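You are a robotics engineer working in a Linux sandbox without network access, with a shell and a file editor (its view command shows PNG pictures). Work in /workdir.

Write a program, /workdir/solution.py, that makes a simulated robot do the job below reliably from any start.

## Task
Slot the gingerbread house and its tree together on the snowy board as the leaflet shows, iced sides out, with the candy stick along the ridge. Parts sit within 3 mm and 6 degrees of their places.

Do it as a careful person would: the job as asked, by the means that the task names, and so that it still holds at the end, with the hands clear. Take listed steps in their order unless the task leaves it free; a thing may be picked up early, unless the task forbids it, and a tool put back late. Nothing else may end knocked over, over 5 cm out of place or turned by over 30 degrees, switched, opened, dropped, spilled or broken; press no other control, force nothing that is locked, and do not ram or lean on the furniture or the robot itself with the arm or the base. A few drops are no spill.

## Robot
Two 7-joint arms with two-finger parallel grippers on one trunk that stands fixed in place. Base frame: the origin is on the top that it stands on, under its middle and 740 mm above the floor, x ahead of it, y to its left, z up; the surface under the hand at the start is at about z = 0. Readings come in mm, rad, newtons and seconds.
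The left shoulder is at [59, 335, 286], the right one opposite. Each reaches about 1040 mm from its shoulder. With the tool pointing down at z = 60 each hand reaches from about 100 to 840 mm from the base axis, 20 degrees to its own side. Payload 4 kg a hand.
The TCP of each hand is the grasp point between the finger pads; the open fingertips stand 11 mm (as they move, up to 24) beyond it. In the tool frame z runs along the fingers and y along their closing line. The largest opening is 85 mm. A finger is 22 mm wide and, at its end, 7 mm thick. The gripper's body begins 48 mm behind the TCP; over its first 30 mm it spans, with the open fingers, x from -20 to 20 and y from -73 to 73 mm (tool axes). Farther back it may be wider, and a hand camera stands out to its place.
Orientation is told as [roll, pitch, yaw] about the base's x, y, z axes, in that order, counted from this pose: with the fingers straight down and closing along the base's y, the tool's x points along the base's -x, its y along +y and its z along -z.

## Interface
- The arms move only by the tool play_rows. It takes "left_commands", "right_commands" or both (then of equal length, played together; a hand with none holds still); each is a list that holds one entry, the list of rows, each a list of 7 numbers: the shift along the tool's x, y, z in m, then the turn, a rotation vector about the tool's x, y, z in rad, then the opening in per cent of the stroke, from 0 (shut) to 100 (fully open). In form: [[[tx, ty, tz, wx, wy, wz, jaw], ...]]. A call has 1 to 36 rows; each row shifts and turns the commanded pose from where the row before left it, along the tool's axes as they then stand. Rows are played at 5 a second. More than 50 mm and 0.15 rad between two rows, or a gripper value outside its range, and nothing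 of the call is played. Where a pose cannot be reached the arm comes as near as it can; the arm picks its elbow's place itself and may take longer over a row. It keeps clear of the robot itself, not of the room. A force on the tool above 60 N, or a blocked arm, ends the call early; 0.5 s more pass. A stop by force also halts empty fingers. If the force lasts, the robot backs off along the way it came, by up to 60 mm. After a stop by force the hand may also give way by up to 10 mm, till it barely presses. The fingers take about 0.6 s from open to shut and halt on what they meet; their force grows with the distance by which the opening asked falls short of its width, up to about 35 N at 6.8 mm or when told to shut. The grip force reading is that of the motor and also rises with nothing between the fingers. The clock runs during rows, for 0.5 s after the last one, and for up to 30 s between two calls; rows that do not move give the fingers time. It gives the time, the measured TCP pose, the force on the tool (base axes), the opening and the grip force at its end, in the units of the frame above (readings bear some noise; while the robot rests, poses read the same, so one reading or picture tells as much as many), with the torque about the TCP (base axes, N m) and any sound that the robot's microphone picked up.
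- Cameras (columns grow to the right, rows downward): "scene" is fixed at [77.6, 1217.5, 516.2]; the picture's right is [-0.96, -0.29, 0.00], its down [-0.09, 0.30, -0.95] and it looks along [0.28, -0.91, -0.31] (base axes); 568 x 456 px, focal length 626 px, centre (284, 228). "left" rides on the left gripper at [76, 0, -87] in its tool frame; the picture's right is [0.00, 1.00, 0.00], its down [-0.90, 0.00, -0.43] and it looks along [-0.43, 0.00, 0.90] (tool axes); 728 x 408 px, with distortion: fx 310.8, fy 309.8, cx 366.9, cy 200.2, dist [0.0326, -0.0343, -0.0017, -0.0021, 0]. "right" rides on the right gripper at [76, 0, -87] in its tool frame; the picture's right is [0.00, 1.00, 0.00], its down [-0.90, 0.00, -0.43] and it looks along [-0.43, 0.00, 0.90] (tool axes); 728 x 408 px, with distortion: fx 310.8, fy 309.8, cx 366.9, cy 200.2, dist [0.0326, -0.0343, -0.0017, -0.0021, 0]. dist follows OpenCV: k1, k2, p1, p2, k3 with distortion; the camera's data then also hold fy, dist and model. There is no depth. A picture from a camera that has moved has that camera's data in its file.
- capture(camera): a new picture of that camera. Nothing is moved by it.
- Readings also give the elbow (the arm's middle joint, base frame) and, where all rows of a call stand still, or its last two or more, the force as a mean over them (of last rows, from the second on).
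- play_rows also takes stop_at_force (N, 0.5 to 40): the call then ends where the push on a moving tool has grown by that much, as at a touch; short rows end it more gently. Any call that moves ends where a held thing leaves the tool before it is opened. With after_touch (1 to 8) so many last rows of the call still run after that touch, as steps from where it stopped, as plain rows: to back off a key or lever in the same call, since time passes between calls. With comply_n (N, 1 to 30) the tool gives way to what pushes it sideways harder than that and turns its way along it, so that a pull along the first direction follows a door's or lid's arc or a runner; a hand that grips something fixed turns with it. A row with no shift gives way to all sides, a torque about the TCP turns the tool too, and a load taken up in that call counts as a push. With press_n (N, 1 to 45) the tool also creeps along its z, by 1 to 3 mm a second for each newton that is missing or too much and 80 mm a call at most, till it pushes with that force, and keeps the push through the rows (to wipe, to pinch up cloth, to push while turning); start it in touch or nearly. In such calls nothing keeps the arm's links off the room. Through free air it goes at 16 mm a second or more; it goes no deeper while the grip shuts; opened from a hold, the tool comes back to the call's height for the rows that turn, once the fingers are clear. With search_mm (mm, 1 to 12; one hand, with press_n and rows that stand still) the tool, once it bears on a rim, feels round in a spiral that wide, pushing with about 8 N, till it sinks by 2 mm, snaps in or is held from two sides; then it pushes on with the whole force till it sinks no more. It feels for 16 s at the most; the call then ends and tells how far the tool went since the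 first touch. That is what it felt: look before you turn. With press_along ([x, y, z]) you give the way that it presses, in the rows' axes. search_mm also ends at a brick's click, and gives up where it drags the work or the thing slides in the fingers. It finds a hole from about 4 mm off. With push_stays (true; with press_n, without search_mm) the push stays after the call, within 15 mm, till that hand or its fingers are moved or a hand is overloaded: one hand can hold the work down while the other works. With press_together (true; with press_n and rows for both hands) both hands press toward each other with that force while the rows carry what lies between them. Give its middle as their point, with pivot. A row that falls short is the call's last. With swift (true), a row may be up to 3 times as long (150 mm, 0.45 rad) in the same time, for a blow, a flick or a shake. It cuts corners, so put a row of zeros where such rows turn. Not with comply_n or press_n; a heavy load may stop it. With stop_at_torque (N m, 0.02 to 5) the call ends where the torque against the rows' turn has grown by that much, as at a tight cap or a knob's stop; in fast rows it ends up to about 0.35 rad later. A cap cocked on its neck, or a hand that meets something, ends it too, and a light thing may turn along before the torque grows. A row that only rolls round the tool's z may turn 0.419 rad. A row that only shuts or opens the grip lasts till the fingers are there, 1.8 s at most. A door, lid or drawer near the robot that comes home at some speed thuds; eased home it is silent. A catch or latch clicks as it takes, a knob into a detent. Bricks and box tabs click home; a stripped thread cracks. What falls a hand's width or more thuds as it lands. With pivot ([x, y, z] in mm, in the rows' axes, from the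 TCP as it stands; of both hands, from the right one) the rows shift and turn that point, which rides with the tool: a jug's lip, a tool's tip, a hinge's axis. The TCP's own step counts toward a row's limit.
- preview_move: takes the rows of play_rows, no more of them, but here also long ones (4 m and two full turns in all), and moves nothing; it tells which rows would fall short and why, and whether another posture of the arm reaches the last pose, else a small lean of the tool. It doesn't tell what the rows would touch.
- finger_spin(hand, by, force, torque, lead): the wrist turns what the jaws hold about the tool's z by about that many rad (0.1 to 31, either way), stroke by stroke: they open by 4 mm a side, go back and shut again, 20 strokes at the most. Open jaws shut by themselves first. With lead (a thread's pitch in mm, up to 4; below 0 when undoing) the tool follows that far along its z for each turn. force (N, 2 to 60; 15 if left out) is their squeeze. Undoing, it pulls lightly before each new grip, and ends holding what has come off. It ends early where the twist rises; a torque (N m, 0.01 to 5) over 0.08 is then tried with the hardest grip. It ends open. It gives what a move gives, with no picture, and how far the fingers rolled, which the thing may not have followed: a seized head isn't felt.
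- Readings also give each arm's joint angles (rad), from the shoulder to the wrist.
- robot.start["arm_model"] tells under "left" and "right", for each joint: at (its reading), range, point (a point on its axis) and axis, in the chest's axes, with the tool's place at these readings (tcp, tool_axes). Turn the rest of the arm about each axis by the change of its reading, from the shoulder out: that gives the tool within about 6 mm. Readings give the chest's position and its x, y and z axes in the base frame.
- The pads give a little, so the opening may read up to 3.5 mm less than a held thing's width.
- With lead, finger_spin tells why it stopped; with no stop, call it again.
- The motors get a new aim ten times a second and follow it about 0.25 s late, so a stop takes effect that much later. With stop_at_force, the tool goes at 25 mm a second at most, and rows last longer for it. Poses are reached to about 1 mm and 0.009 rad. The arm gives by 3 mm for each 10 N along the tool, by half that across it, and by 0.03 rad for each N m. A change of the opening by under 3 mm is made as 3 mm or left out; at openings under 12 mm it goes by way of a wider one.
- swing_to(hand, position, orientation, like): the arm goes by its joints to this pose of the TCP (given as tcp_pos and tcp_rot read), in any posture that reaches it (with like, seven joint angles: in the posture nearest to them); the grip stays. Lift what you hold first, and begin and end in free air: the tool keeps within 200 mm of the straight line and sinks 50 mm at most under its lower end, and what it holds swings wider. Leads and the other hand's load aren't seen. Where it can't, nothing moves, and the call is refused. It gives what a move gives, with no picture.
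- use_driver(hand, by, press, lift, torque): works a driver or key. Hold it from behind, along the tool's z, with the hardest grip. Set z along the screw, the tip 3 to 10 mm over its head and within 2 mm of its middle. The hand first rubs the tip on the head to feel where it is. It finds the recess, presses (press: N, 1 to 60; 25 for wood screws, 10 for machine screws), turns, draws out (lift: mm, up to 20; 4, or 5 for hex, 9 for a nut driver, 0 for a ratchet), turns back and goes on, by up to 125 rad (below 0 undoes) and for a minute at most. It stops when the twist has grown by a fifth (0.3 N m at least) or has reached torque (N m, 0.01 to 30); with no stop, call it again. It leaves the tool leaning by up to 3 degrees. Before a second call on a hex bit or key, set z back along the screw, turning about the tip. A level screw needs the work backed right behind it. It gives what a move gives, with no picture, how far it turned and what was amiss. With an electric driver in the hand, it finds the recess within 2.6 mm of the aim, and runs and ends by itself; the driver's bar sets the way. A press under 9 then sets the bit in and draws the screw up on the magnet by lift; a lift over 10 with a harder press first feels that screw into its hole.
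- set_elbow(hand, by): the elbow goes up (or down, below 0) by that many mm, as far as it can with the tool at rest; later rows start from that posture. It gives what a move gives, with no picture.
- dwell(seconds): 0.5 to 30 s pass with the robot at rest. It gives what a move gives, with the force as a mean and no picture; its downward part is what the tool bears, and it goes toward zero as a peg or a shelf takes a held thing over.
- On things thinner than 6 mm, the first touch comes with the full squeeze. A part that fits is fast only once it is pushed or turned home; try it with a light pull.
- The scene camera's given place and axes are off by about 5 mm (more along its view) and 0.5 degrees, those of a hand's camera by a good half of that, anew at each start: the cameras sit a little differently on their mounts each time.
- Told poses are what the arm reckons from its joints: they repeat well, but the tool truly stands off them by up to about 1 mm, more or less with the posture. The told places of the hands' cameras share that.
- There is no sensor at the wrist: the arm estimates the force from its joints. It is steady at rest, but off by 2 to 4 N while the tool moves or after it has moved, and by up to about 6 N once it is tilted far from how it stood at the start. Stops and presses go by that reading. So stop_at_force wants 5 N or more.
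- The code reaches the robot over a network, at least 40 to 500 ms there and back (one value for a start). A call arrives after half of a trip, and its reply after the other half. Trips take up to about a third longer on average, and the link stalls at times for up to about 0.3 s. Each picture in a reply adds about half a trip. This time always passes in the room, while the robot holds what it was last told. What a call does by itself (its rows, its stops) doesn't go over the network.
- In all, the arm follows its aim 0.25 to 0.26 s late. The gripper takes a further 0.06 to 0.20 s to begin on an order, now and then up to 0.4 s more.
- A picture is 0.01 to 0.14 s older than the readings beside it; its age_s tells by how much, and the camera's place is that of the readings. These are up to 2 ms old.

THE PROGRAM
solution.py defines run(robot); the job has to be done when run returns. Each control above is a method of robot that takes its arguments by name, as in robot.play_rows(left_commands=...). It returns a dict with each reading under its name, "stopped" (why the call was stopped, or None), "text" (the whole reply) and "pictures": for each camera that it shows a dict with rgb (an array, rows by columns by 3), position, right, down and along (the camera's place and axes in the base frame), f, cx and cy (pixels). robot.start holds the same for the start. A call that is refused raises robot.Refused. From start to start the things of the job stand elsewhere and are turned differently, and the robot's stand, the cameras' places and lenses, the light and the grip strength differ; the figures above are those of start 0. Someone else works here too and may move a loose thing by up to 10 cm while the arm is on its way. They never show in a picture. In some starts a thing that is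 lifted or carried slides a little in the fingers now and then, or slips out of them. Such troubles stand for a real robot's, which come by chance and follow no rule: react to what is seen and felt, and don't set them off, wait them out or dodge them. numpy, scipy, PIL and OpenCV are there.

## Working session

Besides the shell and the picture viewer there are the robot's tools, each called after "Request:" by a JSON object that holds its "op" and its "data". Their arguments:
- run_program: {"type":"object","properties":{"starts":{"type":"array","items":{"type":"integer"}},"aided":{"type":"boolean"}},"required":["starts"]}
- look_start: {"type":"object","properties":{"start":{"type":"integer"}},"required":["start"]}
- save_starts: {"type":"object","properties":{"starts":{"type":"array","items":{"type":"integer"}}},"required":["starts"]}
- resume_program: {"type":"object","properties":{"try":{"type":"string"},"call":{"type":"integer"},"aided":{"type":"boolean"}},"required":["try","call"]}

Start 0 reads:
t: 0.0
left_tcp_pos: [429.6, 161.9, 299.4]
left_tcp_rot: [0.0, 0.0, -0.003]
left_ft_force: [0.0, 0.0, 0.0]
left_ft_torque: [0.0, 0.0, 0.0]
left_opening: 85.3
left_grip_force: 0.1
left_joint angles: [-0.113, 0.33, -0.733, 1.578, 0.225, 1.321, 2.496]
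left_elbow: [191.0, 351.9, 685.0]
right_tcp_pos: [387.7, -672.1, 278.4]
right_tcp_rot: [0.0, -0.002, 0.0]
right_ft_force: [0.0, 0.0, 0.0]
right_ft_torque: [0.0, 0.0, 0.0]
right_opening: 85.3
right_grip_force: 0.0
right_joint angles: [-1.161, 0.476, -0.56, 1.407, 0.253, 1.328, -2.55]
right_elbow: [130.0, -506.8, 660.8]
chest position: [-0.0, 0.0, 285.9]
chest axes: [[1.0, 0.0, 0.0], [0.0, 1.0, 0.0], [0.0, 0.0, 1.0]]
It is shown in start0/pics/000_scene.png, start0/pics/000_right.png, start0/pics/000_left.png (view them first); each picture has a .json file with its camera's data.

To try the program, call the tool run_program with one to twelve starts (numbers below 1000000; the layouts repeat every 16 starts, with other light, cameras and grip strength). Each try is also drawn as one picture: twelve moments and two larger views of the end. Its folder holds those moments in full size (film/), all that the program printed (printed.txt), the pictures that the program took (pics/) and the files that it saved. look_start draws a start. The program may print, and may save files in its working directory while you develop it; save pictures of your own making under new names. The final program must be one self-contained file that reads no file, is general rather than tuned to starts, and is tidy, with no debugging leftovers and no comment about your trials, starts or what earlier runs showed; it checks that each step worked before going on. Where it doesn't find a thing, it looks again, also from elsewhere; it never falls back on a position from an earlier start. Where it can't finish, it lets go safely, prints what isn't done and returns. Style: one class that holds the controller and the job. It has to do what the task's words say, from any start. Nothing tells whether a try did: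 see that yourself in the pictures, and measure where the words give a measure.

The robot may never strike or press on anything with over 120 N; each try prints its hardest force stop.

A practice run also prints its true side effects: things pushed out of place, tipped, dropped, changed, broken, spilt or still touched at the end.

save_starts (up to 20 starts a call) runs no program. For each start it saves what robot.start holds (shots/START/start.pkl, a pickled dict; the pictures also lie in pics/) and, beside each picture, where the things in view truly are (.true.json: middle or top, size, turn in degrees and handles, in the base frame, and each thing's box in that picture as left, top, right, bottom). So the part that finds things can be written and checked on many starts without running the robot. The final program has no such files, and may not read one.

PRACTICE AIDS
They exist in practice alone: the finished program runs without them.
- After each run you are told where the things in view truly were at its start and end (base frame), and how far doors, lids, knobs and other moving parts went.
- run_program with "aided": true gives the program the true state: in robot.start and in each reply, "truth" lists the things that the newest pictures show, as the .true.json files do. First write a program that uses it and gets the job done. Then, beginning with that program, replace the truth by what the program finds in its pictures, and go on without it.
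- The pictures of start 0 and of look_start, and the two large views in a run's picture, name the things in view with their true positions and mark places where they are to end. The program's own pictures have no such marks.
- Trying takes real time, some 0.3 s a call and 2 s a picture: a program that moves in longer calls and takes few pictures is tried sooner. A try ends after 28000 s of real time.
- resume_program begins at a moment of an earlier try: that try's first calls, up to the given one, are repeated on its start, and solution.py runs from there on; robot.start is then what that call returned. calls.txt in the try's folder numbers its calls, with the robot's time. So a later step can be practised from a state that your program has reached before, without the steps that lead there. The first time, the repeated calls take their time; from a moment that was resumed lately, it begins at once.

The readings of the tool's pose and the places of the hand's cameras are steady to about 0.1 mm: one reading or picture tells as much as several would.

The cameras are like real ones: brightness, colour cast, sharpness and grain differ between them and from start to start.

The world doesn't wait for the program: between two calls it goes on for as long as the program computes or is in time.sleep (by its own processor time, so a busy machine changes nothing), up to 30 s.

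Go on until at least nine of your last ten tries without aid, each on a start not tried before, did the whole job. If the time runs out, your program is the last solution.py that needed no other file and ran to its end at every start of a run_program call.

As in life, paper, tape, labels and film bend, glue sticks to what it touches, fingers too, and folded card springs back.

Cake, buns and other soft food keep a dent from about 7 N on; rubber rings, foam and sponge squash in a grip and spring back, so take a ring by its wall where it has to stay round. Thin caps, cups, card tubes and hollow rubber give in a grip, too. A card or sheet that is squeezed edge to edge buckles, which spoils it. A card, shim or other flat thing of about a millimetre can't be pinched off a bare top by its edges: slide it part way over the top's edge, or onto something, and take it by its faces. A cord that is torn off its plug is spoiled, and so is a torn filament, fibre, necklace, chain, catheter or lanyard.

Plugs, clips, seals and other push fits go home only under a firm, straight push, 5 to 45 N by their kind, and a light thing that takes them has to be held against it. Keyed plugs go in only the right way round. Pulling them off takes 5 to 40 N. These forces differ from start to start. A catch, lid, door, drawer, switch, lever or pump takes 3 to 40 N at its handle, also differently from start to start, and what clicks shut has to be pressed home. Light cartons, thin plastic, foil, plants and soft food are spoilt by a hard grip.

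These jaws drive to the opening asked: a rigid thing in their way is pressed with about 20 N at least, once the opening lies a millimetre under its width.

```bash
cd /workdir; ls -laR . | head -50; cat start0/pics/*.json; nproc; free -g; python3 -c "import cv2, scipy, numpy; print(cv2.__version__, scipy.__version__, numpy.__version__)"
```

```text
.:
total 16
drwxr-xr-x  4 agent agent 4096 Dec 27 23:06 .
drwxr-xr-x 22 root  root  4096 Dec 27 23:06 ..
drwxr-xr-x  2 agent agent 4096 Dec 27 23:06 pics
drwxr-xr-x  3 agent agent 4096 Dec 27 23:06 start0

./pics:
total 8
drwxr-xr-x 2 agent agent 4096 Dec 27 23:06 .
drwxr-xr-x 4 agent agent 4096 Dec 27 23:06 ..

./start0:
total 12
drwxr-xr-x 3 agent agent 4096 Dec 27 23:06 .
drwxr-xr-x 4 agent agent 4096 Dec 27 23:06 ..
drwxr-xr-x 2 agent agent 4096 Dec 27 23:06 pics

./start0/pics:
total 1336
drwxr-xr-x 2 agent agent   4096 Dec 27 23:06 .
drwxr-xr-x 3 agent agent   4096 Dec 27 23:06 ..
-rw-r--r-- 1 agent agent    271 Jan  1  1970 000_left.json
-rw-r--r-- 1 agent agent 457853 Jan  1  1970 000_left.png
-rw-r--r-- 1 agent agent    274 Jan  1  1970 000_right.json
-rw-r--r-- 1 agent agent 425607 Jan  1  1970 000_right.png
-rw-r--r-- 1 agent agent    194 Jan  1  1970 000_scene.json
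-rw-r--r-- 1 agent agent 461978 Jan  1  1970 000_scene.png
{"position": [354.2, 162.0, 386.8], "right": [0.004, 1.0, -0.0014], "down": [0.9031, -0.0029, 0.4294], "along": [0.4294, -0.003, -0.9031], "f": 310.8, "cx": 366.9, "cy": 200.2, "fy": 309.8, "dist": [0.0326, -0.0343, -0.0017, -0.0021, 0], "model": "radial", "age_s": 0.13}{"position": [310.0, -672.9, 364.3], "right": [0.0004, 1.0, -0.0019], "down": [0.9028, 0.0004, 0.4301], "along": [0.4301, -0.0018, -0.9028], "f": 310.8, "cx": 366.9, "cy": 200.2, "fy": 309.8, "dist": [0.0326, -0.0343, -0.0017, -0.0021, 0], "model": "radial", "age_s": 0.118}{"position": [77.6, 1217.5, 516.2], "right": [-0.956, -0.2934, 0.0], "down": [-0.092, 0.2997, -0.9496], "along": [0.2786, -0.9078, -0.3135], "f": 626.4, "cx": 284.0, "cy": 228.0, "age_s": 0.117}2
               total        used        free      shared  buff/cache   available
Mem:               3           0           3           0           0           3
Swap:              0           0           0
4.12.0 1.16.1 2.3.5
```

View /workdir/start0/pics/000_scene.png

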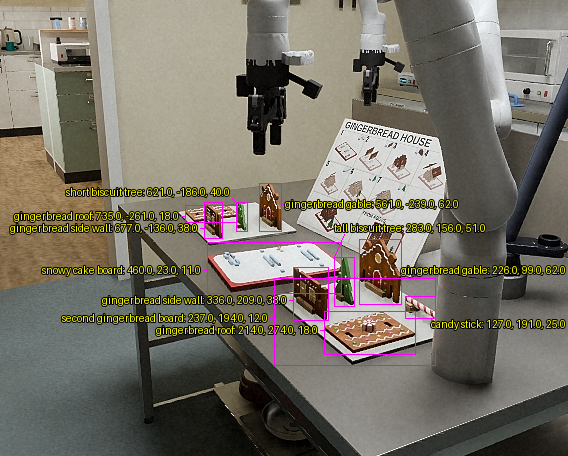

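View /workdir/start0/pics/000_right.png

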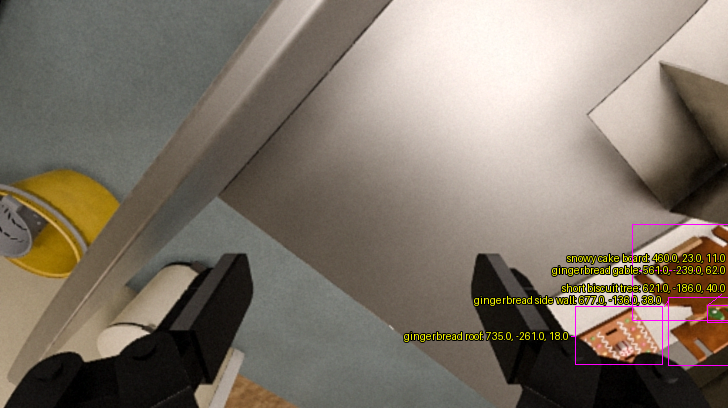

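View /workdir/start0/pics/000_left.png

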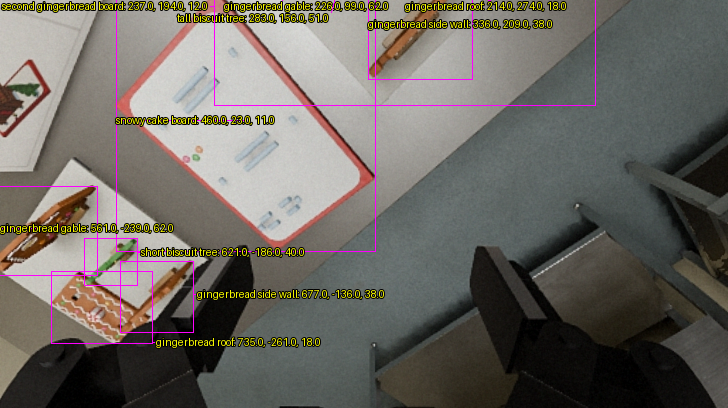

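Request:
{"op": "save_starts", "data": {"starts": [0,1,2,3,4,5,6,7,8,9,10,11,12,13,14,15]}}

```text
shots/0: start.pkl, pics/000_scene.true.json, pics/000_right.true.json, pics/000_left.true.json
shots/1: start.pkl, pics/000_scene.true.json, pics/000_right.true.json, pics/000_left.true.json
shots/2: start.pkl, pics/000_scene.true.json, pics/000_right.true.json, pics/000_left.true.json
shots/3: start.pkl, pics/000_scene.true.json, pics/000_right.true.json, pics/000_left.true.json
shots/4: start.pkl, pics/000_scene.true.json, pics/000_right.true.json, pics/000_left.true.json
shots/5: start.pkl, pics/000_scene.true.json, pics/000_right.true.json, pics/000_left.true.json
shots/6: start.pkl, pics/000_scene.true.json, pics/000_right.true.json, pics/000_left.true.json
shots/7: start.pkl, pics/000_scene.true.json, pics/000_right.true.json, pics/000_left.true.json
shots/8: start.pkl, pics/000_scene.true.json, pics/000_right.true.json, pics/000_left.true.json
shots/9: start.pkl, pics/000_scene.true.json, pics/000_right.true.json, pics/000_left.true.json
shots/10: start.pkl, pics/000_scene.true.json, pics/000_right.true.json, pics/000_left.true.json
shots/11: start.pkl, pics/000_scene.true.json, pics/000_right.true.json, pics/000_left.true.json
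shots/12: start.pkl, pics/000_scene.true.json, pics/000_right.true.json, pics/000_left.true.json
shots/13: start.pkl, pics/000_scene.true.json, pics/000_right.true.json, pics/000_left.true.json
shots/14: start.pkl, pics/000_scene.true.json, pics/000_right.true.json, pics/000_left.true.json
shots/15: start.pkl, pics/000_scene.true.json, pics/000_right.true.json, pics/000_left.true.json
```

```bash
cd /workdir; ls shots/0 shots/0/pics; cat shots/0/pics/000_scene.true.json; echo; cat shots/0/pics/000_left.true.json; python3 -c "
import pickle
s=pickle.load(open('shots/0/start.pkl','rb'))
for k,v in s.items():
    if k=='pictures':
        for c,p in v.items(): print(c,{a:(b if a!='rgb' else b.shape) for a,b in p.items()})
    else: print(k,repr(v))
"
```

```text
shots/0:
pics
start.pkl

shots/0/pics:
000_left.json
000_left.png
000_left.true.json
000_right.json
000_right.png
000_right.true.json
000_scene.json
000_scene.png
000_scene.true.json
{"time_s": 0.0, "things": [{"name": "snowy cake board", "centre": [460.0, 23.0, 11.0], "size": [260.0, 180.0, 22.0], "yaw": 39.0, "tilt": 0, "foot_top_z": [0.0, 22.0], "box": [207, 242, 341, 293]}, {"name": "gingerbread side wall", "centre": [677.0, -136.0, 38.0], "size": [116.0, 7.0, 60.0], "yaw": 132.0, "tilt": 0, "foot_top_z": [8.0, 68.0], "box": [204, 202, 222, 238]}, {"name": "gingerbread gable", "centre": [561.0, -239.0, 62.0], "size": [126.0, 7.0, 109.0], "yaw": 132.0, "tilt": 0, "foot_top_z": [8.0, 117.0], "box": [259, 183, 281, 231]}, {"name": "gingerbread roof", "centre": [735.0, -261.0, 18.0], "size": [92.0, 124.0, 20.0], "yaw": 132.0, "tilt": 0, "foot_top_z": [8.0, 28.0], "box": [185, 205, 237, 222]}, {"name": "short biscuit tree", "centre": [621.0, -186.0, 40.0], "size": [60.0, 7.0, 64.0], "yaw": 132.0, "tilt": 0, "foot_top_z":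 [8.0, 72.0], "box": [236, 202, 247, 231]}, {"name": "gingerbread side wall", "centre": [336.0, 209.0, 38.0], "size": [116.0, 7.0, 60.0], "yaw": 135.0, "tilt": 0, "foot_top_z": [8.0, 68.0], "box": [293, 267, 328, 320]}, {"name": "gingerbread gable", "centre": [226.0, 99.0, 62.0], "size": [126.0, 7.0, 109.0], "yaw": 135.0, "tilt": 0, "foot_top_z": [8.0, 117.0], "box": [359, 239, 401, 304]}, {"name": "gingerbread roof", "centre": [214.0, 274.0, 18.0], "size": [92.0, 124.0, 20.0], "yaw": 135.0, "tilt": 0, "foot_top_z": [8.0, 28.0], "box": [324, 311, 415, 354]}, {"name": "tall biscuit tree", "centre": [283.0, 156.0, 51.0], "size": [60.0, 7.0, 86.0], "yaw": 135.0, "tilt": 0, "foot_top_z": [8.0, 94.0], "box": [334, 257, 354, 306]}, {"name": "candy stick", "centre": [127.0, 191.0, 25.0], "size": [10.0, 10.0, 110.0], "yaw": -136.0, "tilt": 90, "foot_top_z": [20.0, 30.0], "box": [405, 296, 435, 318]}, {"name": "second gingerbread board", "centre": [237.0, 194.0, 12.0], "size": [270.0, 230.0, 24.0], "yaw": 135.0, "tilt": 0, "foot_top_z": [0.0, 24.0], "box": [274, 278, 435, 365]}]}
{"time_s": 0.0, "things": [{"name": "snowy cake board", "centre": [460.0, 23.0, 11.0], "size": [260.0, 180.0, 22.0], "yaw": 39.0, "tilt": 0, "foot_top_z": [0.0, 22.0], "box": [116, -7, 375, 251]}, {"name": "gingerbread side wall", "centre": [677.0, -136.0, 38.0], "size": [116.0, 7.0, 60.0], "yaw": 132.0, "tilt": 0, "foot_top_z": [8.0, 68.0], "box": [120, 261, 193, 332]}, {"name": "gingerbread gable", "centre": [561.0, -239.0, 62.0], "size": [126.0, 7.0, 109.0], "yaw": 132.0, "tilt": 0, "foot_top_z": [8.0, 117.0], "box": [-6, 186, 97, 275]}, {"name": "gingerbread roof", "centre": [735.0, -261.0, 18.0], "size": [92.0, 124.0, 20.0], "yaw": 132.0, "tilt": 0, "foot_top_z": [8.0, 28.0], "box": [51, 271, 152, 343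]}, {"name": "short biscuit tree", "centre": [621.0, -186.0, 40.0], "size": [60.0, 7.0, 64.0], "yaw": 132.0, "tilt": 0, "foot_top_z": [8.0, 72.0], "box": [84, 238, 137, 285]}, {"name": "gingerbread side wall", "centre": [336.0, 209.0, 38.0], "size": [116.0, 7.0, 60.0], "yaw": 135.0, "tilt": 0, "foot_top_z": [8.0, 68.0], "box": [368, -33, 472, 79]}, {"name": "gingerbread gable", "centre": [226.0, 99.0, 62.0], "size": [126.0, 7.0, 109.0], "yaw": 135.0, "tilt": 0, "foot_top_z": [8.0, 117.0], "box": [224, -155, 340, -45]}, {"name": "gingerbread roof", "centre": [214.0, 274.0, 18.0], "size": [92.0, 124.0, 20.0], "yaw": 135.0, "tilt": 0, "foot_top_z": [8.0, 28.0], "box": [405, -154, 575, -19]}, {"name": "tall biscuit tree", "centre": [283.0, 156.0, 51.0], "size": [60.0, 7.0, 86.0], "yaw": 135.0, "tilt": 0, "foot_top_z": [8.0, 94.0], "box": [335, -67, 384, -4]}, {"name": "candy stick", "centre": [127.0, 191.0, 25.0], "size": [10.0, 10.0, 110.0], "yaw": -136.0, "tilt": 90, "foot_top_z": [20.0, 30.0]}, {"name": "second gingerbread board", "centre": [237.0, 194.0, 12.0], "size": [270.0, 230.0, 24.0], "yaw": 135.0, "tilt": 0, "foot_top_z": [0.0, 24.0], "box": [214, -150, 595, 105]}]}stopped None
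text 't: 0.0\nleft_tcp_pos: [429.6, 161.9, 299.4]\nleft_tcp_rot: [0.0, 0.0, -0.003]\nleft_ft_force: [0.0, 0.0, 0.0]\nleft_ft_torque: [0.0, 0.0, 0.0]\nleft_opening: 85.3\nleft_grip_force: 0.1\nleft_joint angles: [-0.113, 0.33, -0.733, 1.578, 0.225, 1.321, 2.496]\nleft_elbow: [191.0, 351.9, 685.0]\nright_tcp_pos: [387.7, -672.1, 278.4]\nright_tcp_rot: [0.0, -0.002, 0.0]\nright_ft_force: [0.0, 0.0, 0.0]\nright_ft_torque: [0.0, 0.0, 0.0]\nright_opening: 85.3\nright_grip_force: 0.0\nright_joint angles: [-1.161, 0.476, -0.56, 1.407, 0.253, 1.328, -2.55]\nright_elbow: [130.0, -506.8, 660.8]\nchest position: [-0.0, 0.0, 285.9]\nchest axes: [[1.0, 0.0, 0.0], [0.0, 1.0, 0.0], [0.0, 0.0, 1.0]]'
t 0.0
left_tcp_pos [429.6, 161.9, 299.4]
left_tcp_rot [0.0, 0.0, -0.003]
left_ft_force [0.0, 0.0, 0.0]
left_ft_torque [0.0, 0.0, 0.0]
left_opening 85.3
left_grip_force 0.1
left_joint angles [-0.113, 0.33, -0.733, 1.578, 0.225, 1.321, 2.496]
left_elbow [191.0, 351.9, 685.0]
right_tcp_pos [387.7, -672.1, 278.4]
right_tcp_rot [0.0, -0.002, 0.0]
right_ft_force [0.0, 0.0, 0.0]
right_ft_torque [0.0, 0.0, 0.0]
right_opening 85.3
right_grip_force 0.0
right_joint angles [-1.161, 0.476, -0.56, 1.407, 0.253, 1.328, -2.55]
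right_elbow [130.0, -506.8, 660.8]
chest position [-0.0, 0.0, 285.9]
chest axes [[1.0, 0.0, 0.0], [0.0, 1.0, 0.0], [0.0, 0.0, 1.0]]
scene {'position': array([  77.6, 1217.5,  516.2]), 'right': array([-0.956 , -0.2934,  0.    ]), 'down': array([-0.092 ,  0.2997, -0.9496]), 'along': array([ 0.2786, -0.9078, -0.3135]), 'f': 626.4, 'cx': 284.0, 'cy': 228.0, 'age_s': 0.117, 'rgb': (456, 568, 3)}
right {'position': array([ 310. , -672.9,  364.3]), 'right': array([ 4.0e-04,  1.0e+00, -1.9e-03]), 'down': array([9.028e-01, 4.000e-04, 4.301e-01]), 'along': array([ 0.4301, -0.0018, -0.9028]), 'f': 310.8, 'cx': 366.9, 'cy': 200.2, 'fy': 309.8, 'dist': array([ 0.0326, -0.0343, -0.0017, -0.0021,  0.    ]), 'model': 'radial', 'age_s': 0.118, 'rgb': (408, 728, 3)}
left {'position': array([354.2, 162. , 386.8]), 'right': array([ 0.004 ,  1.    , -0.0014]), 'down': array([ 0.9031, -0.0029,  0.4294]), 'along': array([ 0.4294, -0.003 , -0.9031]), 'f': 310.8, 'cx': 366.9, 'cy': 200.2, 'fy': 309.8, 'dist': array([ 0.0326, -0.0343, -0.0017, -0.0021,  0.    ]), 'model': 'radial', 'age_s': 0.13, 'rgb': (408, 728, 3)}
arm_model {'left': {'at': [-0.11257, 0.33057, -0.73339, 1.57708, 0.22602, 1.32087, 2.49512], 'range': [[-3.05433, 3.05433], [-2.19911, 2.19911], [-3.05433, 3.05433], [0.03491, 2.53073], [-3.05433, 3.05433], [-2.04204, 2.04204], [-3.05433, 3.05433]], 'point': [[60.0, 330.0, -128.3], [59.4, 335.3, 0.0], [126.5, 349.4, 199.0], [190.9, 351.9, 399.4], [348.2, 224.5, 349.3], [429.9, 162.2, 323.1], [429.7, 162.1, 155.6]], 'axis': [[0.0, 0.0, -1.0], [-0.1124, 0.9937, 0.0], [0.3226, 0.0365, 0.9458], [0.5456, 0.8094, -0.2173], [0.7714, -0.5864, -0.2471], [0.6051, 0.7962, -0.0002], [0.0, -0.0002, -1.0]], 'slides': [False, False, False, False, False, False, False], 'tcp': [429.7, 162.0, 13.6],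 'tool_axes': [[-1.0, 0.0034, 0.0], [0.0034, 1.0, -0.0002], [0.0, -0.0002, -1.0]]}, 'right': {'at': [-1.16064, 0.47717, -0.55973, 1.40604, 0.2536, 1.32907, -2.55045], 'range': [[-3.05433, 3.05433], [-2.19911, 2.19911], [-3.05433, 3.05433], [0.03491, 2.53073], [-3.05433, 3.05433], [-2.04204, 2.04204], [-3.05433, 3.05433]], 'point': [[60.0, -330.0, -128.3], [55.1, -332.1, 0.0], [87.7, -423.3, 186.9], [130.0, -507.0, 375.3], [301.9, -614.9, 327.3], [387.4, -672.1, 302.0], [387.7, -672.0, 134.6]], 'axis': [[0.0, 0.0, 1.0], [0.9171, 0.3987, 0.0], [-0.1831, 0.4212, -0.8883], [0.5891, 0.7704, 0.2439], [-0.8065, 0.5412, 0.2382], [0.5573, 0.8303, 0.0002], [-0.0011, 0.0005, 1.0]], 'slides': [False, False, False, False, False, False, False], 'tcp': [387.8, -672.1, -7.5], 'tool_axes': [[-1.0, 0.0, -0.0011], [0.0, 1.0, -0.0005], [0.0011, -0.0005, -1.0]]}}
```

```bash
cd /workdir; cat > /tmp/summ.py <<'E'
import json,pickle,numpy as np
for s in range(16):
    st=pickle.load(open(f'shots/{s}/start.pkl','rb'))
    print('== start',s,'L',st['left_tcp_pos'],st['left_tcp_rot'],'R',st['right_tcp_pos'],st['right_tcp_rot'],'chest',st['chest position'],'scene',st['scene']['position'], st['left']['f'],st['left']['rgb'].shape, st['scene']['rgb'].shape)
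    seen={}
    for c in ['scene','left','right']:
        for t in json.load(open(f'shots/{s}/pics/000_{c}.true.json'))['things']:
            seen[(t['name'],tuple(t['centre']))]=t
    for t in seen.values():
        print('   ',t['name'],t['centre'],t['size'],t['yaw'],t['tilt'],t['foot_top_z'],{k:v for k,v in t.items() if k not in ('name','centre','size','yaw','tilt','foot_top_z','box')})
E
python3 /tmp/summ.py
python3 -c "
from PIL import Image
for c in ['scene']:
    ims=[Image.open(f'shots/{s}/pics/000_{c}.png') for s in range(16)]
    w,h=ims[0].size
    for k in range(2):
        M=Image.new('RGB',(w*3,h*3))
        for i in range(8):
            M.paste(ims[k*8+i],((i%3)*w,(i//3)*h))
        M.save(f'/tmp/m_{c}{k}.png')
"
```

```text
Traceback (most recent call last):
  File "/tmp/summ.py", line 4, in <module>
    print('== start',s,'L',st['left_tcp_pos'],st['left_tcp_rot'],'R',st['right_tcp_pos'],st['right_tcp_rot'],'chest',st['chest position'],'scene',st['scene']['position'], st['left']['f'],st['left']['rgb'].shape, st['scene']['rgb'].shape)
                                                                                                                                                  ~~^^^^^^^^^
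KeyError: 'scene'
```

View /tmp/m_scene0.png

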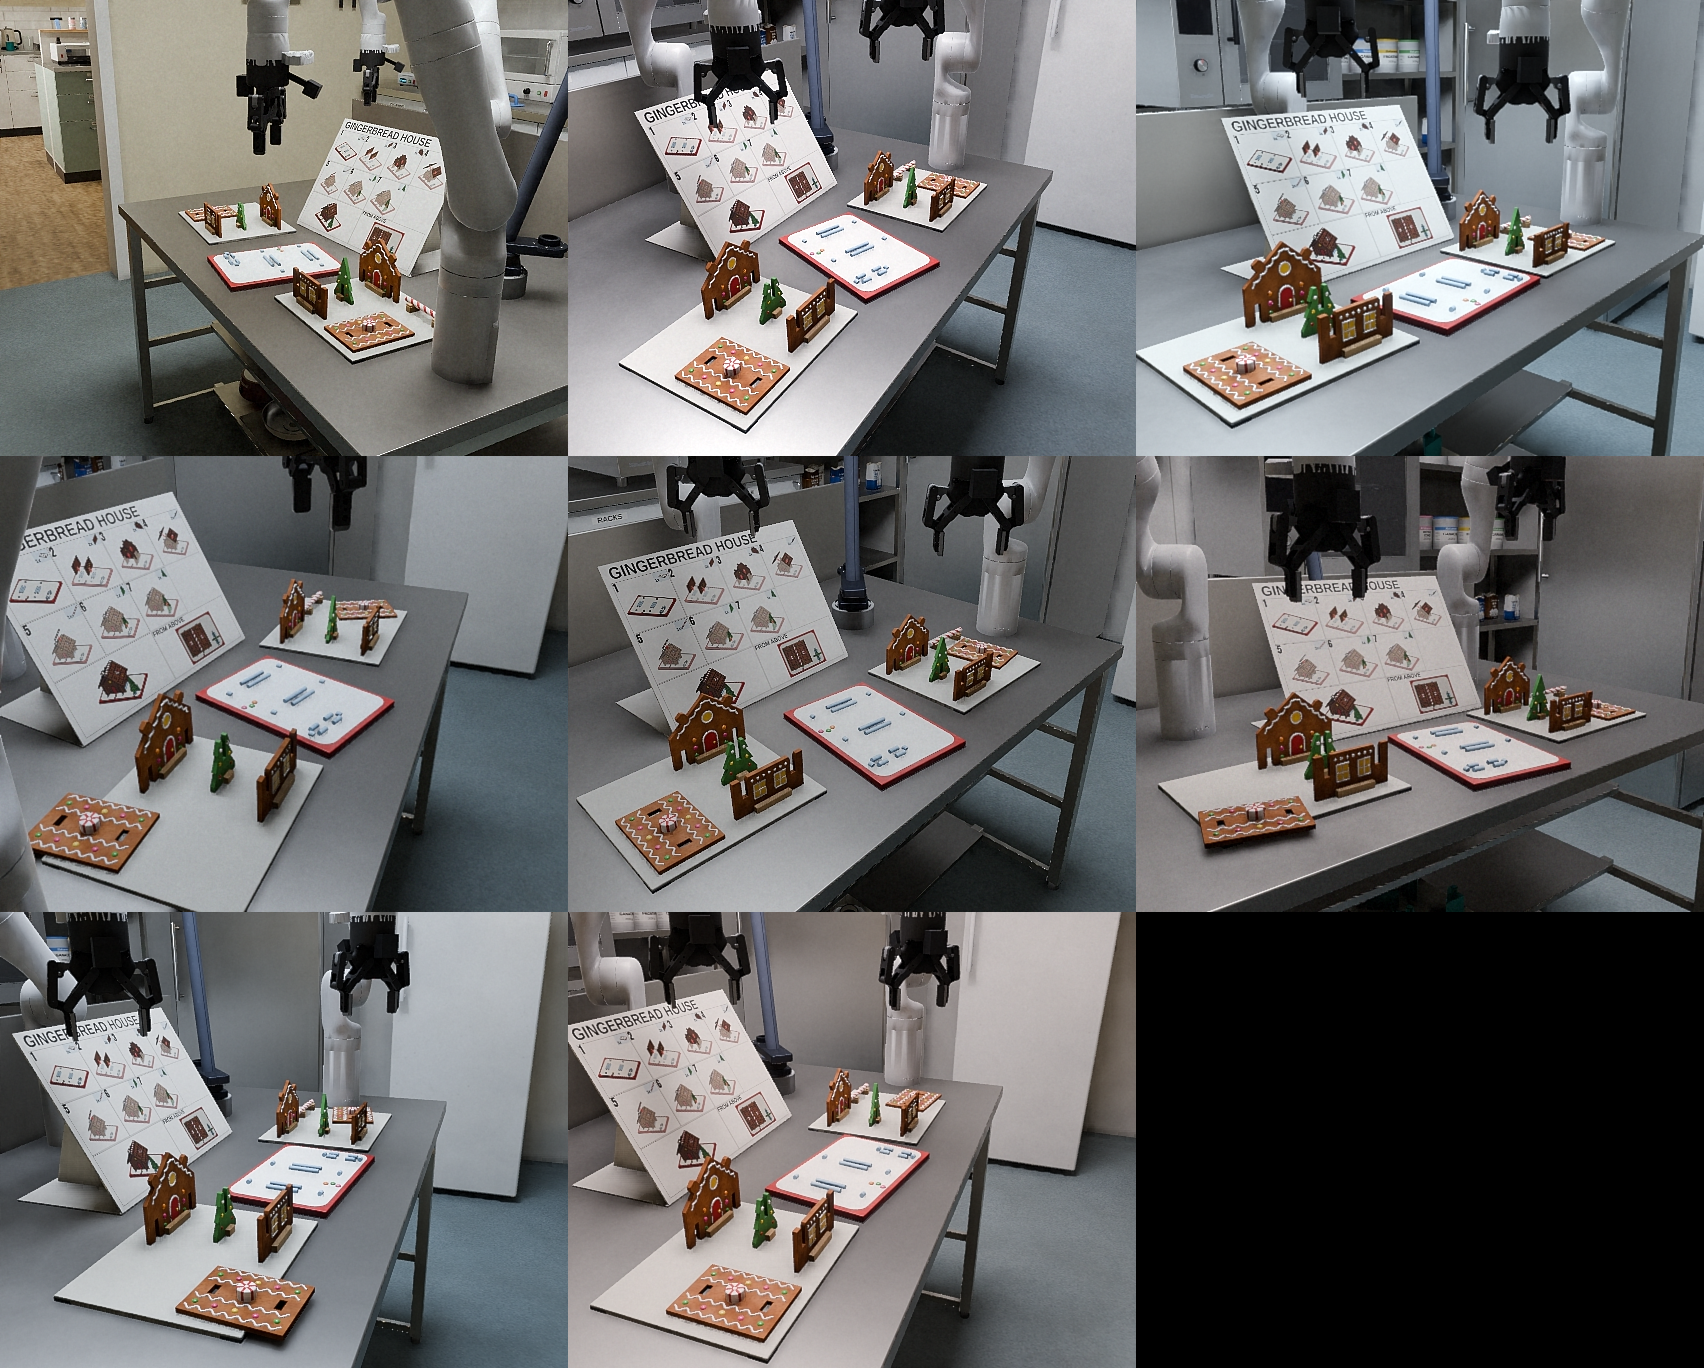

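View /tmp/m_scene1.png

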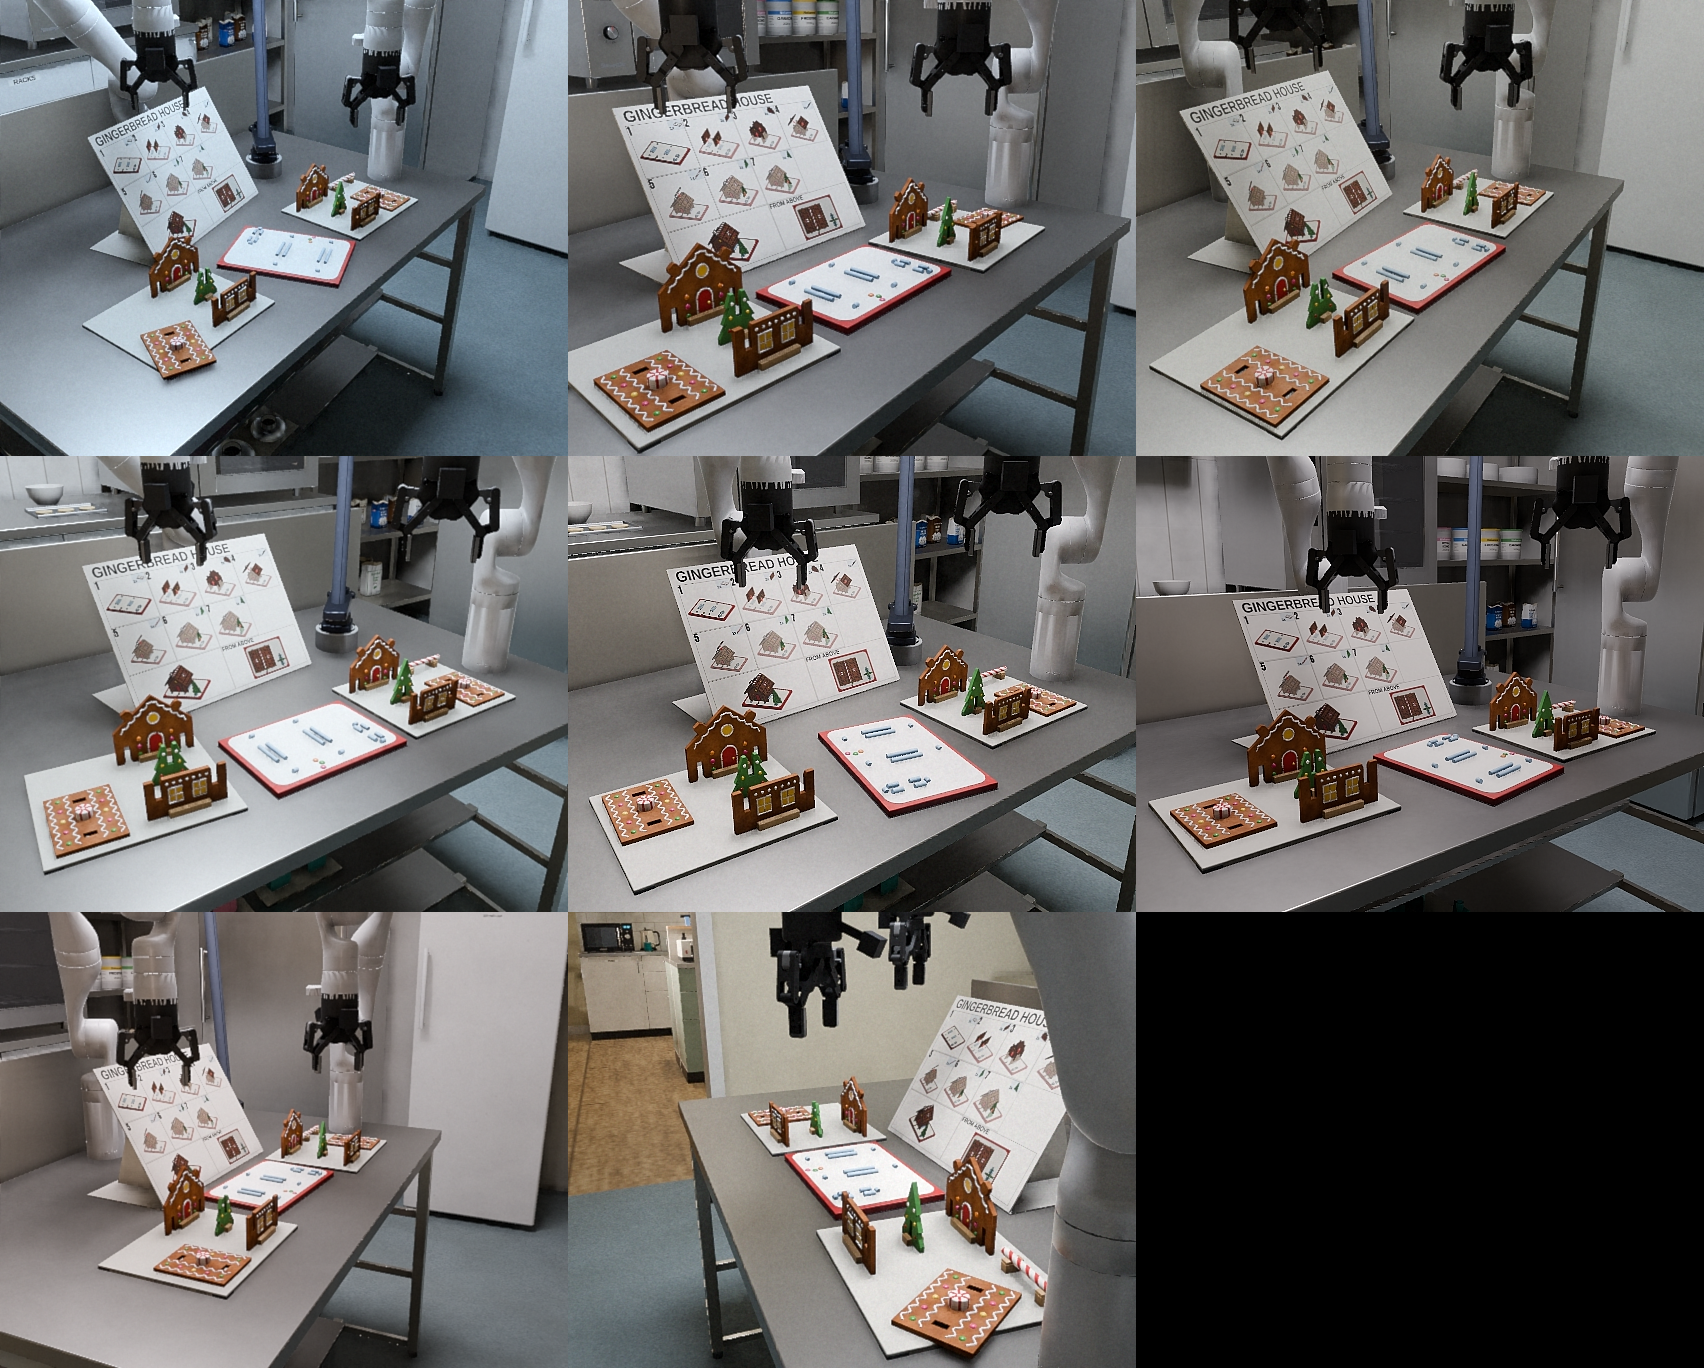

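```bash
cd /workdir; cat > /tmp/summ.py <<'E'
import json,pickle,numpy as np
for s in range(16):
    st=pickle.load(open(f'shots/{s}/start.pkl','rb'))
    P=st['pictures']
    print('== start',s,'L',st['left_tcp_pos'],'R',st['right_tcp_pos'],'chest',st['chest position'],'scene',P['scene']['position'], P['left']['f'],P['left']['rgb'].shape, st['arm_model']['left']['point'][0],st['arm_model']['right']['point'][0])
    seen={}
    for c in ['scene','left','right']:
        for t in json.load(open(f'shots/{s}/pics/000_{c}.true.json'))['things']:
            seen[(t['name'],tuple(t['centre']))]=t
    print('   ',' | '.join(f"{t['name'].replace('gingerbread','g')[:14]} {[int(x) for x in t['centre']]} {int(t['yaw'])}"+(f" {[int(x) for x in t['size']]}" if s<3 else '') for t in seen.values()))
E
python3 /tmp/summ.py
```

```text
== start 0 L [429.6, 161.9, 299.4] R [387.7, -672.1, 278.4] chest [-0.0, 0.0, 285.9] scene [  77.6 1217.5  516.2] 310.8 (408, 728, 3) [60.0, 330.0, -128.3] [60.0, -330.0, -128.3]
    snowy cake boa [460, 23, 11] 39 [260, 180, 22] | g side wall [677, -136, 38] 132 [116, 7, 60] | g gable [561, -239, 62] 132 [126, 7, 109] | g roof [735, -261, 18] 132 [92, 124, 20] | short biscuit  [621, -186, 40] 132 [60, 7, 64] | g side wall [336, 209, 38] 135 [116, 7, 60] | g gable [226, 99, 62] 135 [126, 7, 109] | g roof [214, 274, 18] 135 [92, 124, 20] | tall biscuit t [283, 156, 51] 135 [60, 7, 86] | candy stick [127, 191, 25] -136 [10, 10, 110] | second g board [237, 194, 12] 135 [270, 230, 24]
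== start 1 L [364.2, 92.0, 345.3] R [417.8, -192.5, 264.7] chest [0.2, 0.0, 285.7] scene [1279.1 -212.6  521.3] 310.8 (408, 728, 3) [60.0, 330.0, -128.3] [60.0, -330.0, -128.3]
    snowy cake boa [455, -9, 11] 27 [260, 180, 22] | g side wall [665, -127, 38] 136 [116, 7, 60] | g gable [558, -239, 62] 136 [126, 7, 109] | g roof [733, -247, 18] 136 [92, 124, 20] | short biscuit  [613, -181, 40] 136 [60, 7, 64] | g side wall [336, 209, 38] 135 [116, 7, 60] | g gable [226, 99, 62] 135 [126, 7, 109] | g roof [214, 274, 18] 135 [92, 124, 20] | tall biscuit t [283, 156, 51] 135 [60, 7, 86] | candy stick [127, 191, 25] -136 [10, 10, 110] | g leaflet [221, -191, 133] 138 [420, 193, 265] | first g board [653, -226, 10] 136 [270, 230, 19] | second g board [237, 194, 12] 135 [270, 230, 24]
== start 2 L [450.2, 92.1, 239.3] R [414.2, -198.9, 309.8] chest [0.1, 0.0, 285.9] scene [1418.9 -131.5  348.1] 310.8 (408, 728, 3) [60.0, 330.0, -128.3] [60.0, -330.0, -128.3]
    snowy cake boa [504, -24, 11] 138 [260, 180, 22] | g side wall [703, -161, 38] 132 [116, 7, 60] | g gable [588, -266, 62] 132 [126, 7, 109] | g roof [762, -286, 18] 132 [92, 124, 20] | short biscuit  [648, -212, 40] 132 [60, 7, 64] | g side wall [371, 173, 38] 135 [116, 7, 60] | g gable [262, 64, 62] 135 [126, 7, 109] | g roof [250, 238, 18] 135 [92, 124, 20] | tall biscuit t [318, 120, 51] 135 [60, 7, 86] | candy stick [163, 156, 25] -136 [10, 10, 110] | g leaflet [273, -195, 133] 135 [420, 193, 265] | second g board [272, 159, 12] 135 [270, 230, 24] | first g board [684, -260, 10] 132 [270, 230, 19]
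== start 3 L [280.8, 599.7, 311.4] R [444.0, -119.0, 332.9] chest [0.1, -0.1, 285.7] scene [ 146.1 -695.8  468.6] 310.8 (408, 728, 3) [60.0, 330.0, -128.3] [60.0, -330.0, -128.3]
    snowy cake boa [486, 28, 11] -62 | g side wall [371, -173, 38] 45 | g gable [262, -64, 62] 45 | g roof [151, -153, 18] -131 | short biscuit  [318, -120, 40] 45 | g side wall [704, 159, 38] 45 | g gable [594, 269, 62] 45 | g roof [778, 308, 18] 73 | tall biscuit t [651, 212, 51] 45 | candy stick [686, 368, 25] 135 | first g board [272, -159, 10] 45 | g leaflet [275, 235, 133] 37
== start 4 L [430.5, 161.1, 296.0] R [406.2, -214.2, 324.0] chest [-0.0, 0.2, 285.8] scene [1320.8  -51.8  544.8] 310.8 (408, 728, 3) [60.0, 330.0, -128.3] [60.0, -330.0, -128.3]
    snowy cake boa [482, 9, 11] 36 | g side wall [663, -144, 38] 131 | g gable [545, -245, 62] 131 | g roof [719, -270, 18] 131 | short biscuit  [606, -193, 40] 131 | g side wall [361, 206, 38] 134 | g gable [248, 99, 62] 134 | g roof [208, 259, 18] -39 | tall biscuit t [306, 154, 51] 134 | candy stick [152, 194, 25] -137 | g leaflet [280, -233, 133] 136 | second g board [261, 194, 12] 134 | first g board [641, -242, 10] 131
== start 5 L [439.7, 134.4, 348.8] R [467.4, -277.5, 275.0] chest [0.1, 0.2, 285.9] scene [1153.9 -692.4  331.8] 310.8 (408, 728, 3) [60.0, 330.0, -128.3] [60.0, -330.0, -128.3]
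    snowy cake boa [464, -13, 11] -9 | g side wall [485, -260, 38] 90 | g gable [330, -260, 62] 90 | g roof [495, -404, 18] 164 | short biscuit  [410, -260, 40] 90 | g side wall [485, 210, 38] 90 | g gable [330, 210, 62] 90 | g roof [445, 342, 18] 90 | tall biscuit t [410, 210, 51] 90 | candy stick [325, 345, 25] 179 | first g board [405, -320, 10] 90 | second g board [405, 270, 12] 90 | g leaflet [170, -9, 133] 90
== start 6 L [430.1, 162.8, 276.5] R [463.7, -282.9, 270.7] chest [0.1, -0.1, 285.9] scene [1274.5 -391.9  367. ] 310.8 (408, 728, 3) [60.0, 330.0, -128.3] [60.0, -330.0, -128.3]
    snowy cake boa [473, 10, 11] 131 | g side wall [668, -129, 38] 135 | g gable [559, -239, 62] 135 | g roof [778, -214, 18] -48 | short biscuit  [616, -182, 40] 135 | g side wall [336, 209, 38] 135 | g gable [226, 99, 62] 135 | g roof [201, 276, 18] -121 | tall biscuit t [283, 156, 51] 135 | candy stick [127, 191, 25] -135 | g leaflet [262, -223, 133] 137 | first g board [655, -228, 10] 135 | second g board [237, 194, 12] 135
== start 7 L [437.8, 140.9, 273.1] R [402.7, -222.6, 294.8] chest [0.0, -0.0, 285.7] scene [1300.3 -373.3  428.2] 310.8 (408, 728, 3) [60.0, 330.0, -128.3] [60.0, -330.0, -128.3]
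    snowy cake boa [511, -18, 11] 127 | g side wall [704, -159, 38] 135 | g gable [594, -269, 62] 135 | g roof [769, -281, 18] 135 | short biscuit  [651, -212, 40] 135 | g side wall [371, 173, 38] 135 | g gable [262, 64, 62] 135 | g roof [235, 263, 18] -142 | tall biscuit t [318, 120, 51] 135 | candy stick [163, 156, 25] -135 | g leaflet [284, -241, 133] 135 | second g board [272, 159, 12] 135 | first g board [689, -258, 10] 135
== start 8 L [418.1, 191.2, 281.6] R [391.3, -242.3, 320.0] chest [0.1, 0.0, 285.7] scene [1626.5 -166.8  698.4] 310.8 (408, 728, 3) [60.0, 330.0, -128.3] [60.0, -330.0, -128.3]
    snowy cake boa [468, 3, 11] -114 | g side wall [668, -124, 38] 135 | g gable [559, -233, 62] 135 | g roof [764, -228, 18] 111 | short biscuit  [615, -177, 40] 135 | g side wall [346, 203, 38] 133 | g gable [233, 97, 62] 133 | g roof [227, 272, 18] 133 | tall biscuit t [291, 152, 51] 133 | candy stick [137, 192, 25] -138 | g leaflet [263, -227, 133] 146 | second g board [247, 192, 12] 133 | first g board [654, -223, 10] 135
== start 9 L [446.7, 110.1, 266.0] R [471.4, -270.9, 279.4] chest [-0.0, 0.1, 286.0] scene [1381.1 -132.9  401.1] 310.8 (408, 728, 3) [60.0, 330.0, -128.3] [60.0, -330.0, -128.3]
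    snowy cake boa [484, -46, 11] 135 | g side wall [702, -166, 38] 130 | g gable [584, -266, 62] 130 | g roof [756, -293, 18] 130 | short biscuit  [645, -214, 40] 130 | g side wall [377, 186, 38] 138 | g gable [272, 72, 62] 138 | g roof [215, 240, 18] 41 | tall biscuit t [326, 131, 51] 138 | candy stick [169, 159, 25] -132 | g leaflet [279, -220, 133] 134 | second g board [279, 168, 12] 138 | first g board [680, -264, 10] 130
== start 10 L [445.0, 115.7, 271.1] R [416.7, -194.2, 334.6] chest [-0.0, -0.0, 285.8] scene [1325.9 -202.2  471.4] 310.8 (408, 728, 3) [60.0, 330.0, -128.3] [60.0, -330.0, -128.3]
    snowy cake boa [473, 7, 11] 129 | g side wall [668, -124, 38] 135 | g gable [559, -233, 62] 135 | g roof [743, -254, 18] 135 | short biscuit  [615, -177, 40] 135 | g side wall [336, 209, 38] 135 | g gable [226, 99, 62] 135 | g roof [214, 274, 18] 135 | tall biscuit t [283, 156, 51] 135 | candy stick [127, 191, 25] -136 | g leaflet [250, -188, 133] 142 | second g board [237, 194, 12] 135 | first g board [654, -223, 10] 135
== start 11 L [420.2, 186.8, 319.1] R [395.6, -234.5, 290.3] chest [0.1, 0.0, 285.7] scene [1303.2  127.3  511.6] 310.8 (408, 728, 3) [60.0, 330.0, -128.3] [60.0, -330.0, -128.3]
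    snowy cake boa [465, 10, 11] 135 | g side wall [673, -133, 38] 128 | g gable [551, -229, 62] 128 | g roof [723, -262, 18] 128 | short biscuit  [614, -180, 40] 128 | g side wall [336, 209, 38] 135 | g gable [226, 99, 62] 135 | g roof [214, 274, 18] 135 | tall biscuit t [283, 156, 51] 135 | candy stick [127, 191, 25] -136 | g leaflet [240, -242, 133] 144 | second g board [237, 194, 12] 135 | first g board [647, -230, 10] 128
== start 12 L [432.0, 157.9, 329.3] R [418.5, -190.8, 270.6] chest [-0.1, 0.2, 285.8] scene [1352.6   44.9  482.4] 310.8 (408, 728, 3) [60.0, 330.0, -128.3] [60.0, -330.0, -128.3]
    snowy cake boa [486, 23, 11] 31 | g side wall [677, -135, 38] 130 | g gable [558, -234, 62] 130 | g roof [678, -313, 18] -52 | short biscuit  [619, -183, 40] 130 | g side wall [351, 200, 38] 134 | g gable [239, 92, 62] 134 | g roof [230, 267, 18] 134 | tall biscuit t [297, 148, 51] 134 | candy stick [142, 186, 25] -137 | g leaflet [223, -209, 133] 136 | first g board [654, -232, 10] 130 | second g board [252, 188, 12] 134
== start 13 L [420.8, 185.9, 330.5] R [427.8, -168.7, 259.4] chest [-0.0, 0.0, 285.9] scene [1361.4   72.4  341.9] 310.8 (408, 728, 3) [60.0, 330.0, -128.3] [60.0, -330.0, -128.3]
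    snowy cake boa [452, 19, 11] -127 | g side wall [661, -134, 38] 136 | g gable [552, -245, 62] 136 | g roof [710, -277, 18] -41 | short biscuit  [608, -187, 40] 136 | g side wall [336, 209, 38] 135 | g gable [226, 99, 62] 135 | g roof [214, 274, 18] 135 | tall biscuit t [283, 156, 51] 135 | candy stick [127, 191, 25] -136 | g leaflet [262, -222, 133] 144 | first g board [648, -233, 10] 136 | second g board [237, 194, 12] 135
== start 14 L [446.6, 109.5, 255.8] R [475.4, -263.4, 255.1] chest [-0.0, -0.0, 286.0] scene [1603.  -472.1  476.8] 310.8 (408, 728, 3) [60.0, 330.0, -128.3] [60.0, -330.0, -128.3]
    snowy cake boa [423, -31, 11] 130 | g side wall [666, -135, 38] 135 | g gable [556, -245, 62] 135 | g roof [731, -257, 18] 135 | short biscuit  [613, -188, 40] 135 | g side wall [336, 209, 38] 135 | g gable [226, 99, 62] 135 | g roof [214, 274, 18] 135 | tall biscuit t [283, 156, 51] 135 | candy stick [127, 191, 25] -136 | g leaflet [257, -180, 133] 134 | first g board [652, -234, 10] 135 | second g board [237, 194, 12] 135
== start 15 L [444.8, 116.5, 276.2] R [420.3, -186.0, 308.6] chest [0.1, -0.1, 285.8] scene [ 68.  833.1 396.7] 310.8 (408, 728, 3) [60.0, 330.0, -128.3] [60.0, -330.0, -128.3]
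    snowy cake boa [448, -28, 11] 137 | g side wall [663, -135, 38] 136 | g gable [556, -247, 62] 136 | g roof [731, -255, 18] 136 | short biscuit  [611, -190, 40] 136 | g side wall [345, 206, 38] 132 | g gable [230, 102, 62] 132 | g roof [196, 279, 18] -12 | tall biscuit t [290, 156, 51] 132 | candy stick [136, 199, 25] -138 | g leaflet [277, -204, 133] 136 | second g board [246, 197, 12] 132 | first g board [651, -234, 10] 136
```

Request:
{"op": "look_start", "data": {"start": 5}}

```text
t: 0.0
left_tcp_pos: [439.7, 134.4, 348.8]
left_tcp_rot: [0.0, 0.0, 0.002]
left_ft_force: [0.0, 0.0, 0.0]
left_ft_torque: [0.0, 0.0, 0.0]
left_opening: 85.2
left_grip_force: 0.1
left_joint angles: [0.117, 0.318, -0.51, 1.384, 0.154, 1.478, 2.522]
left_elbow: [188.0, 321.0, 686.0]
right_tcp_pos: [467.4, -277.5, 275.0]
right_tcp_rot: [0.0, 0.0, 0.0]
right_ft_force: [0.0, 0.0, 0.0]
right_ft_torque: [0.0, 0.0, 0.0]
right_opening: 85.2
right_grip_force: 0.1
right_joint angles: [-0.698, 0.693, -1.454, 1.613, 0.691, 1.464, 2.332]
right_elbow: [254.9, -508.0, 614.2]
chest position: [0.1, 0.2, 285.9]
chest axes: [[1.0, 0.0004, 0.0], [-0.0004, 1.0, 0.0], [0.0, 0.0, 1.0]]
pictures: runs/002_start5/pics/000_scene.png, runs/002_start5/pics/000_right.png, runs/002_start5/pics/000_left.png
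```

```bash
cd /workdir; python3 -c "
from PIL import Image
ims=[Image.open(f'shots/{s}/pics/000_{c}.png') for s in (1,3,5,9) for c in ('left','right')]
w,h=ims[0].size
M=Image.new('RGB',(w*2,h*4))
for i in range(8):
    M.paste(ims[i],((i%2)*w,(i//2)*h))
M.save(f'/tmp/m.png')
"
```

```text
(no output)
```

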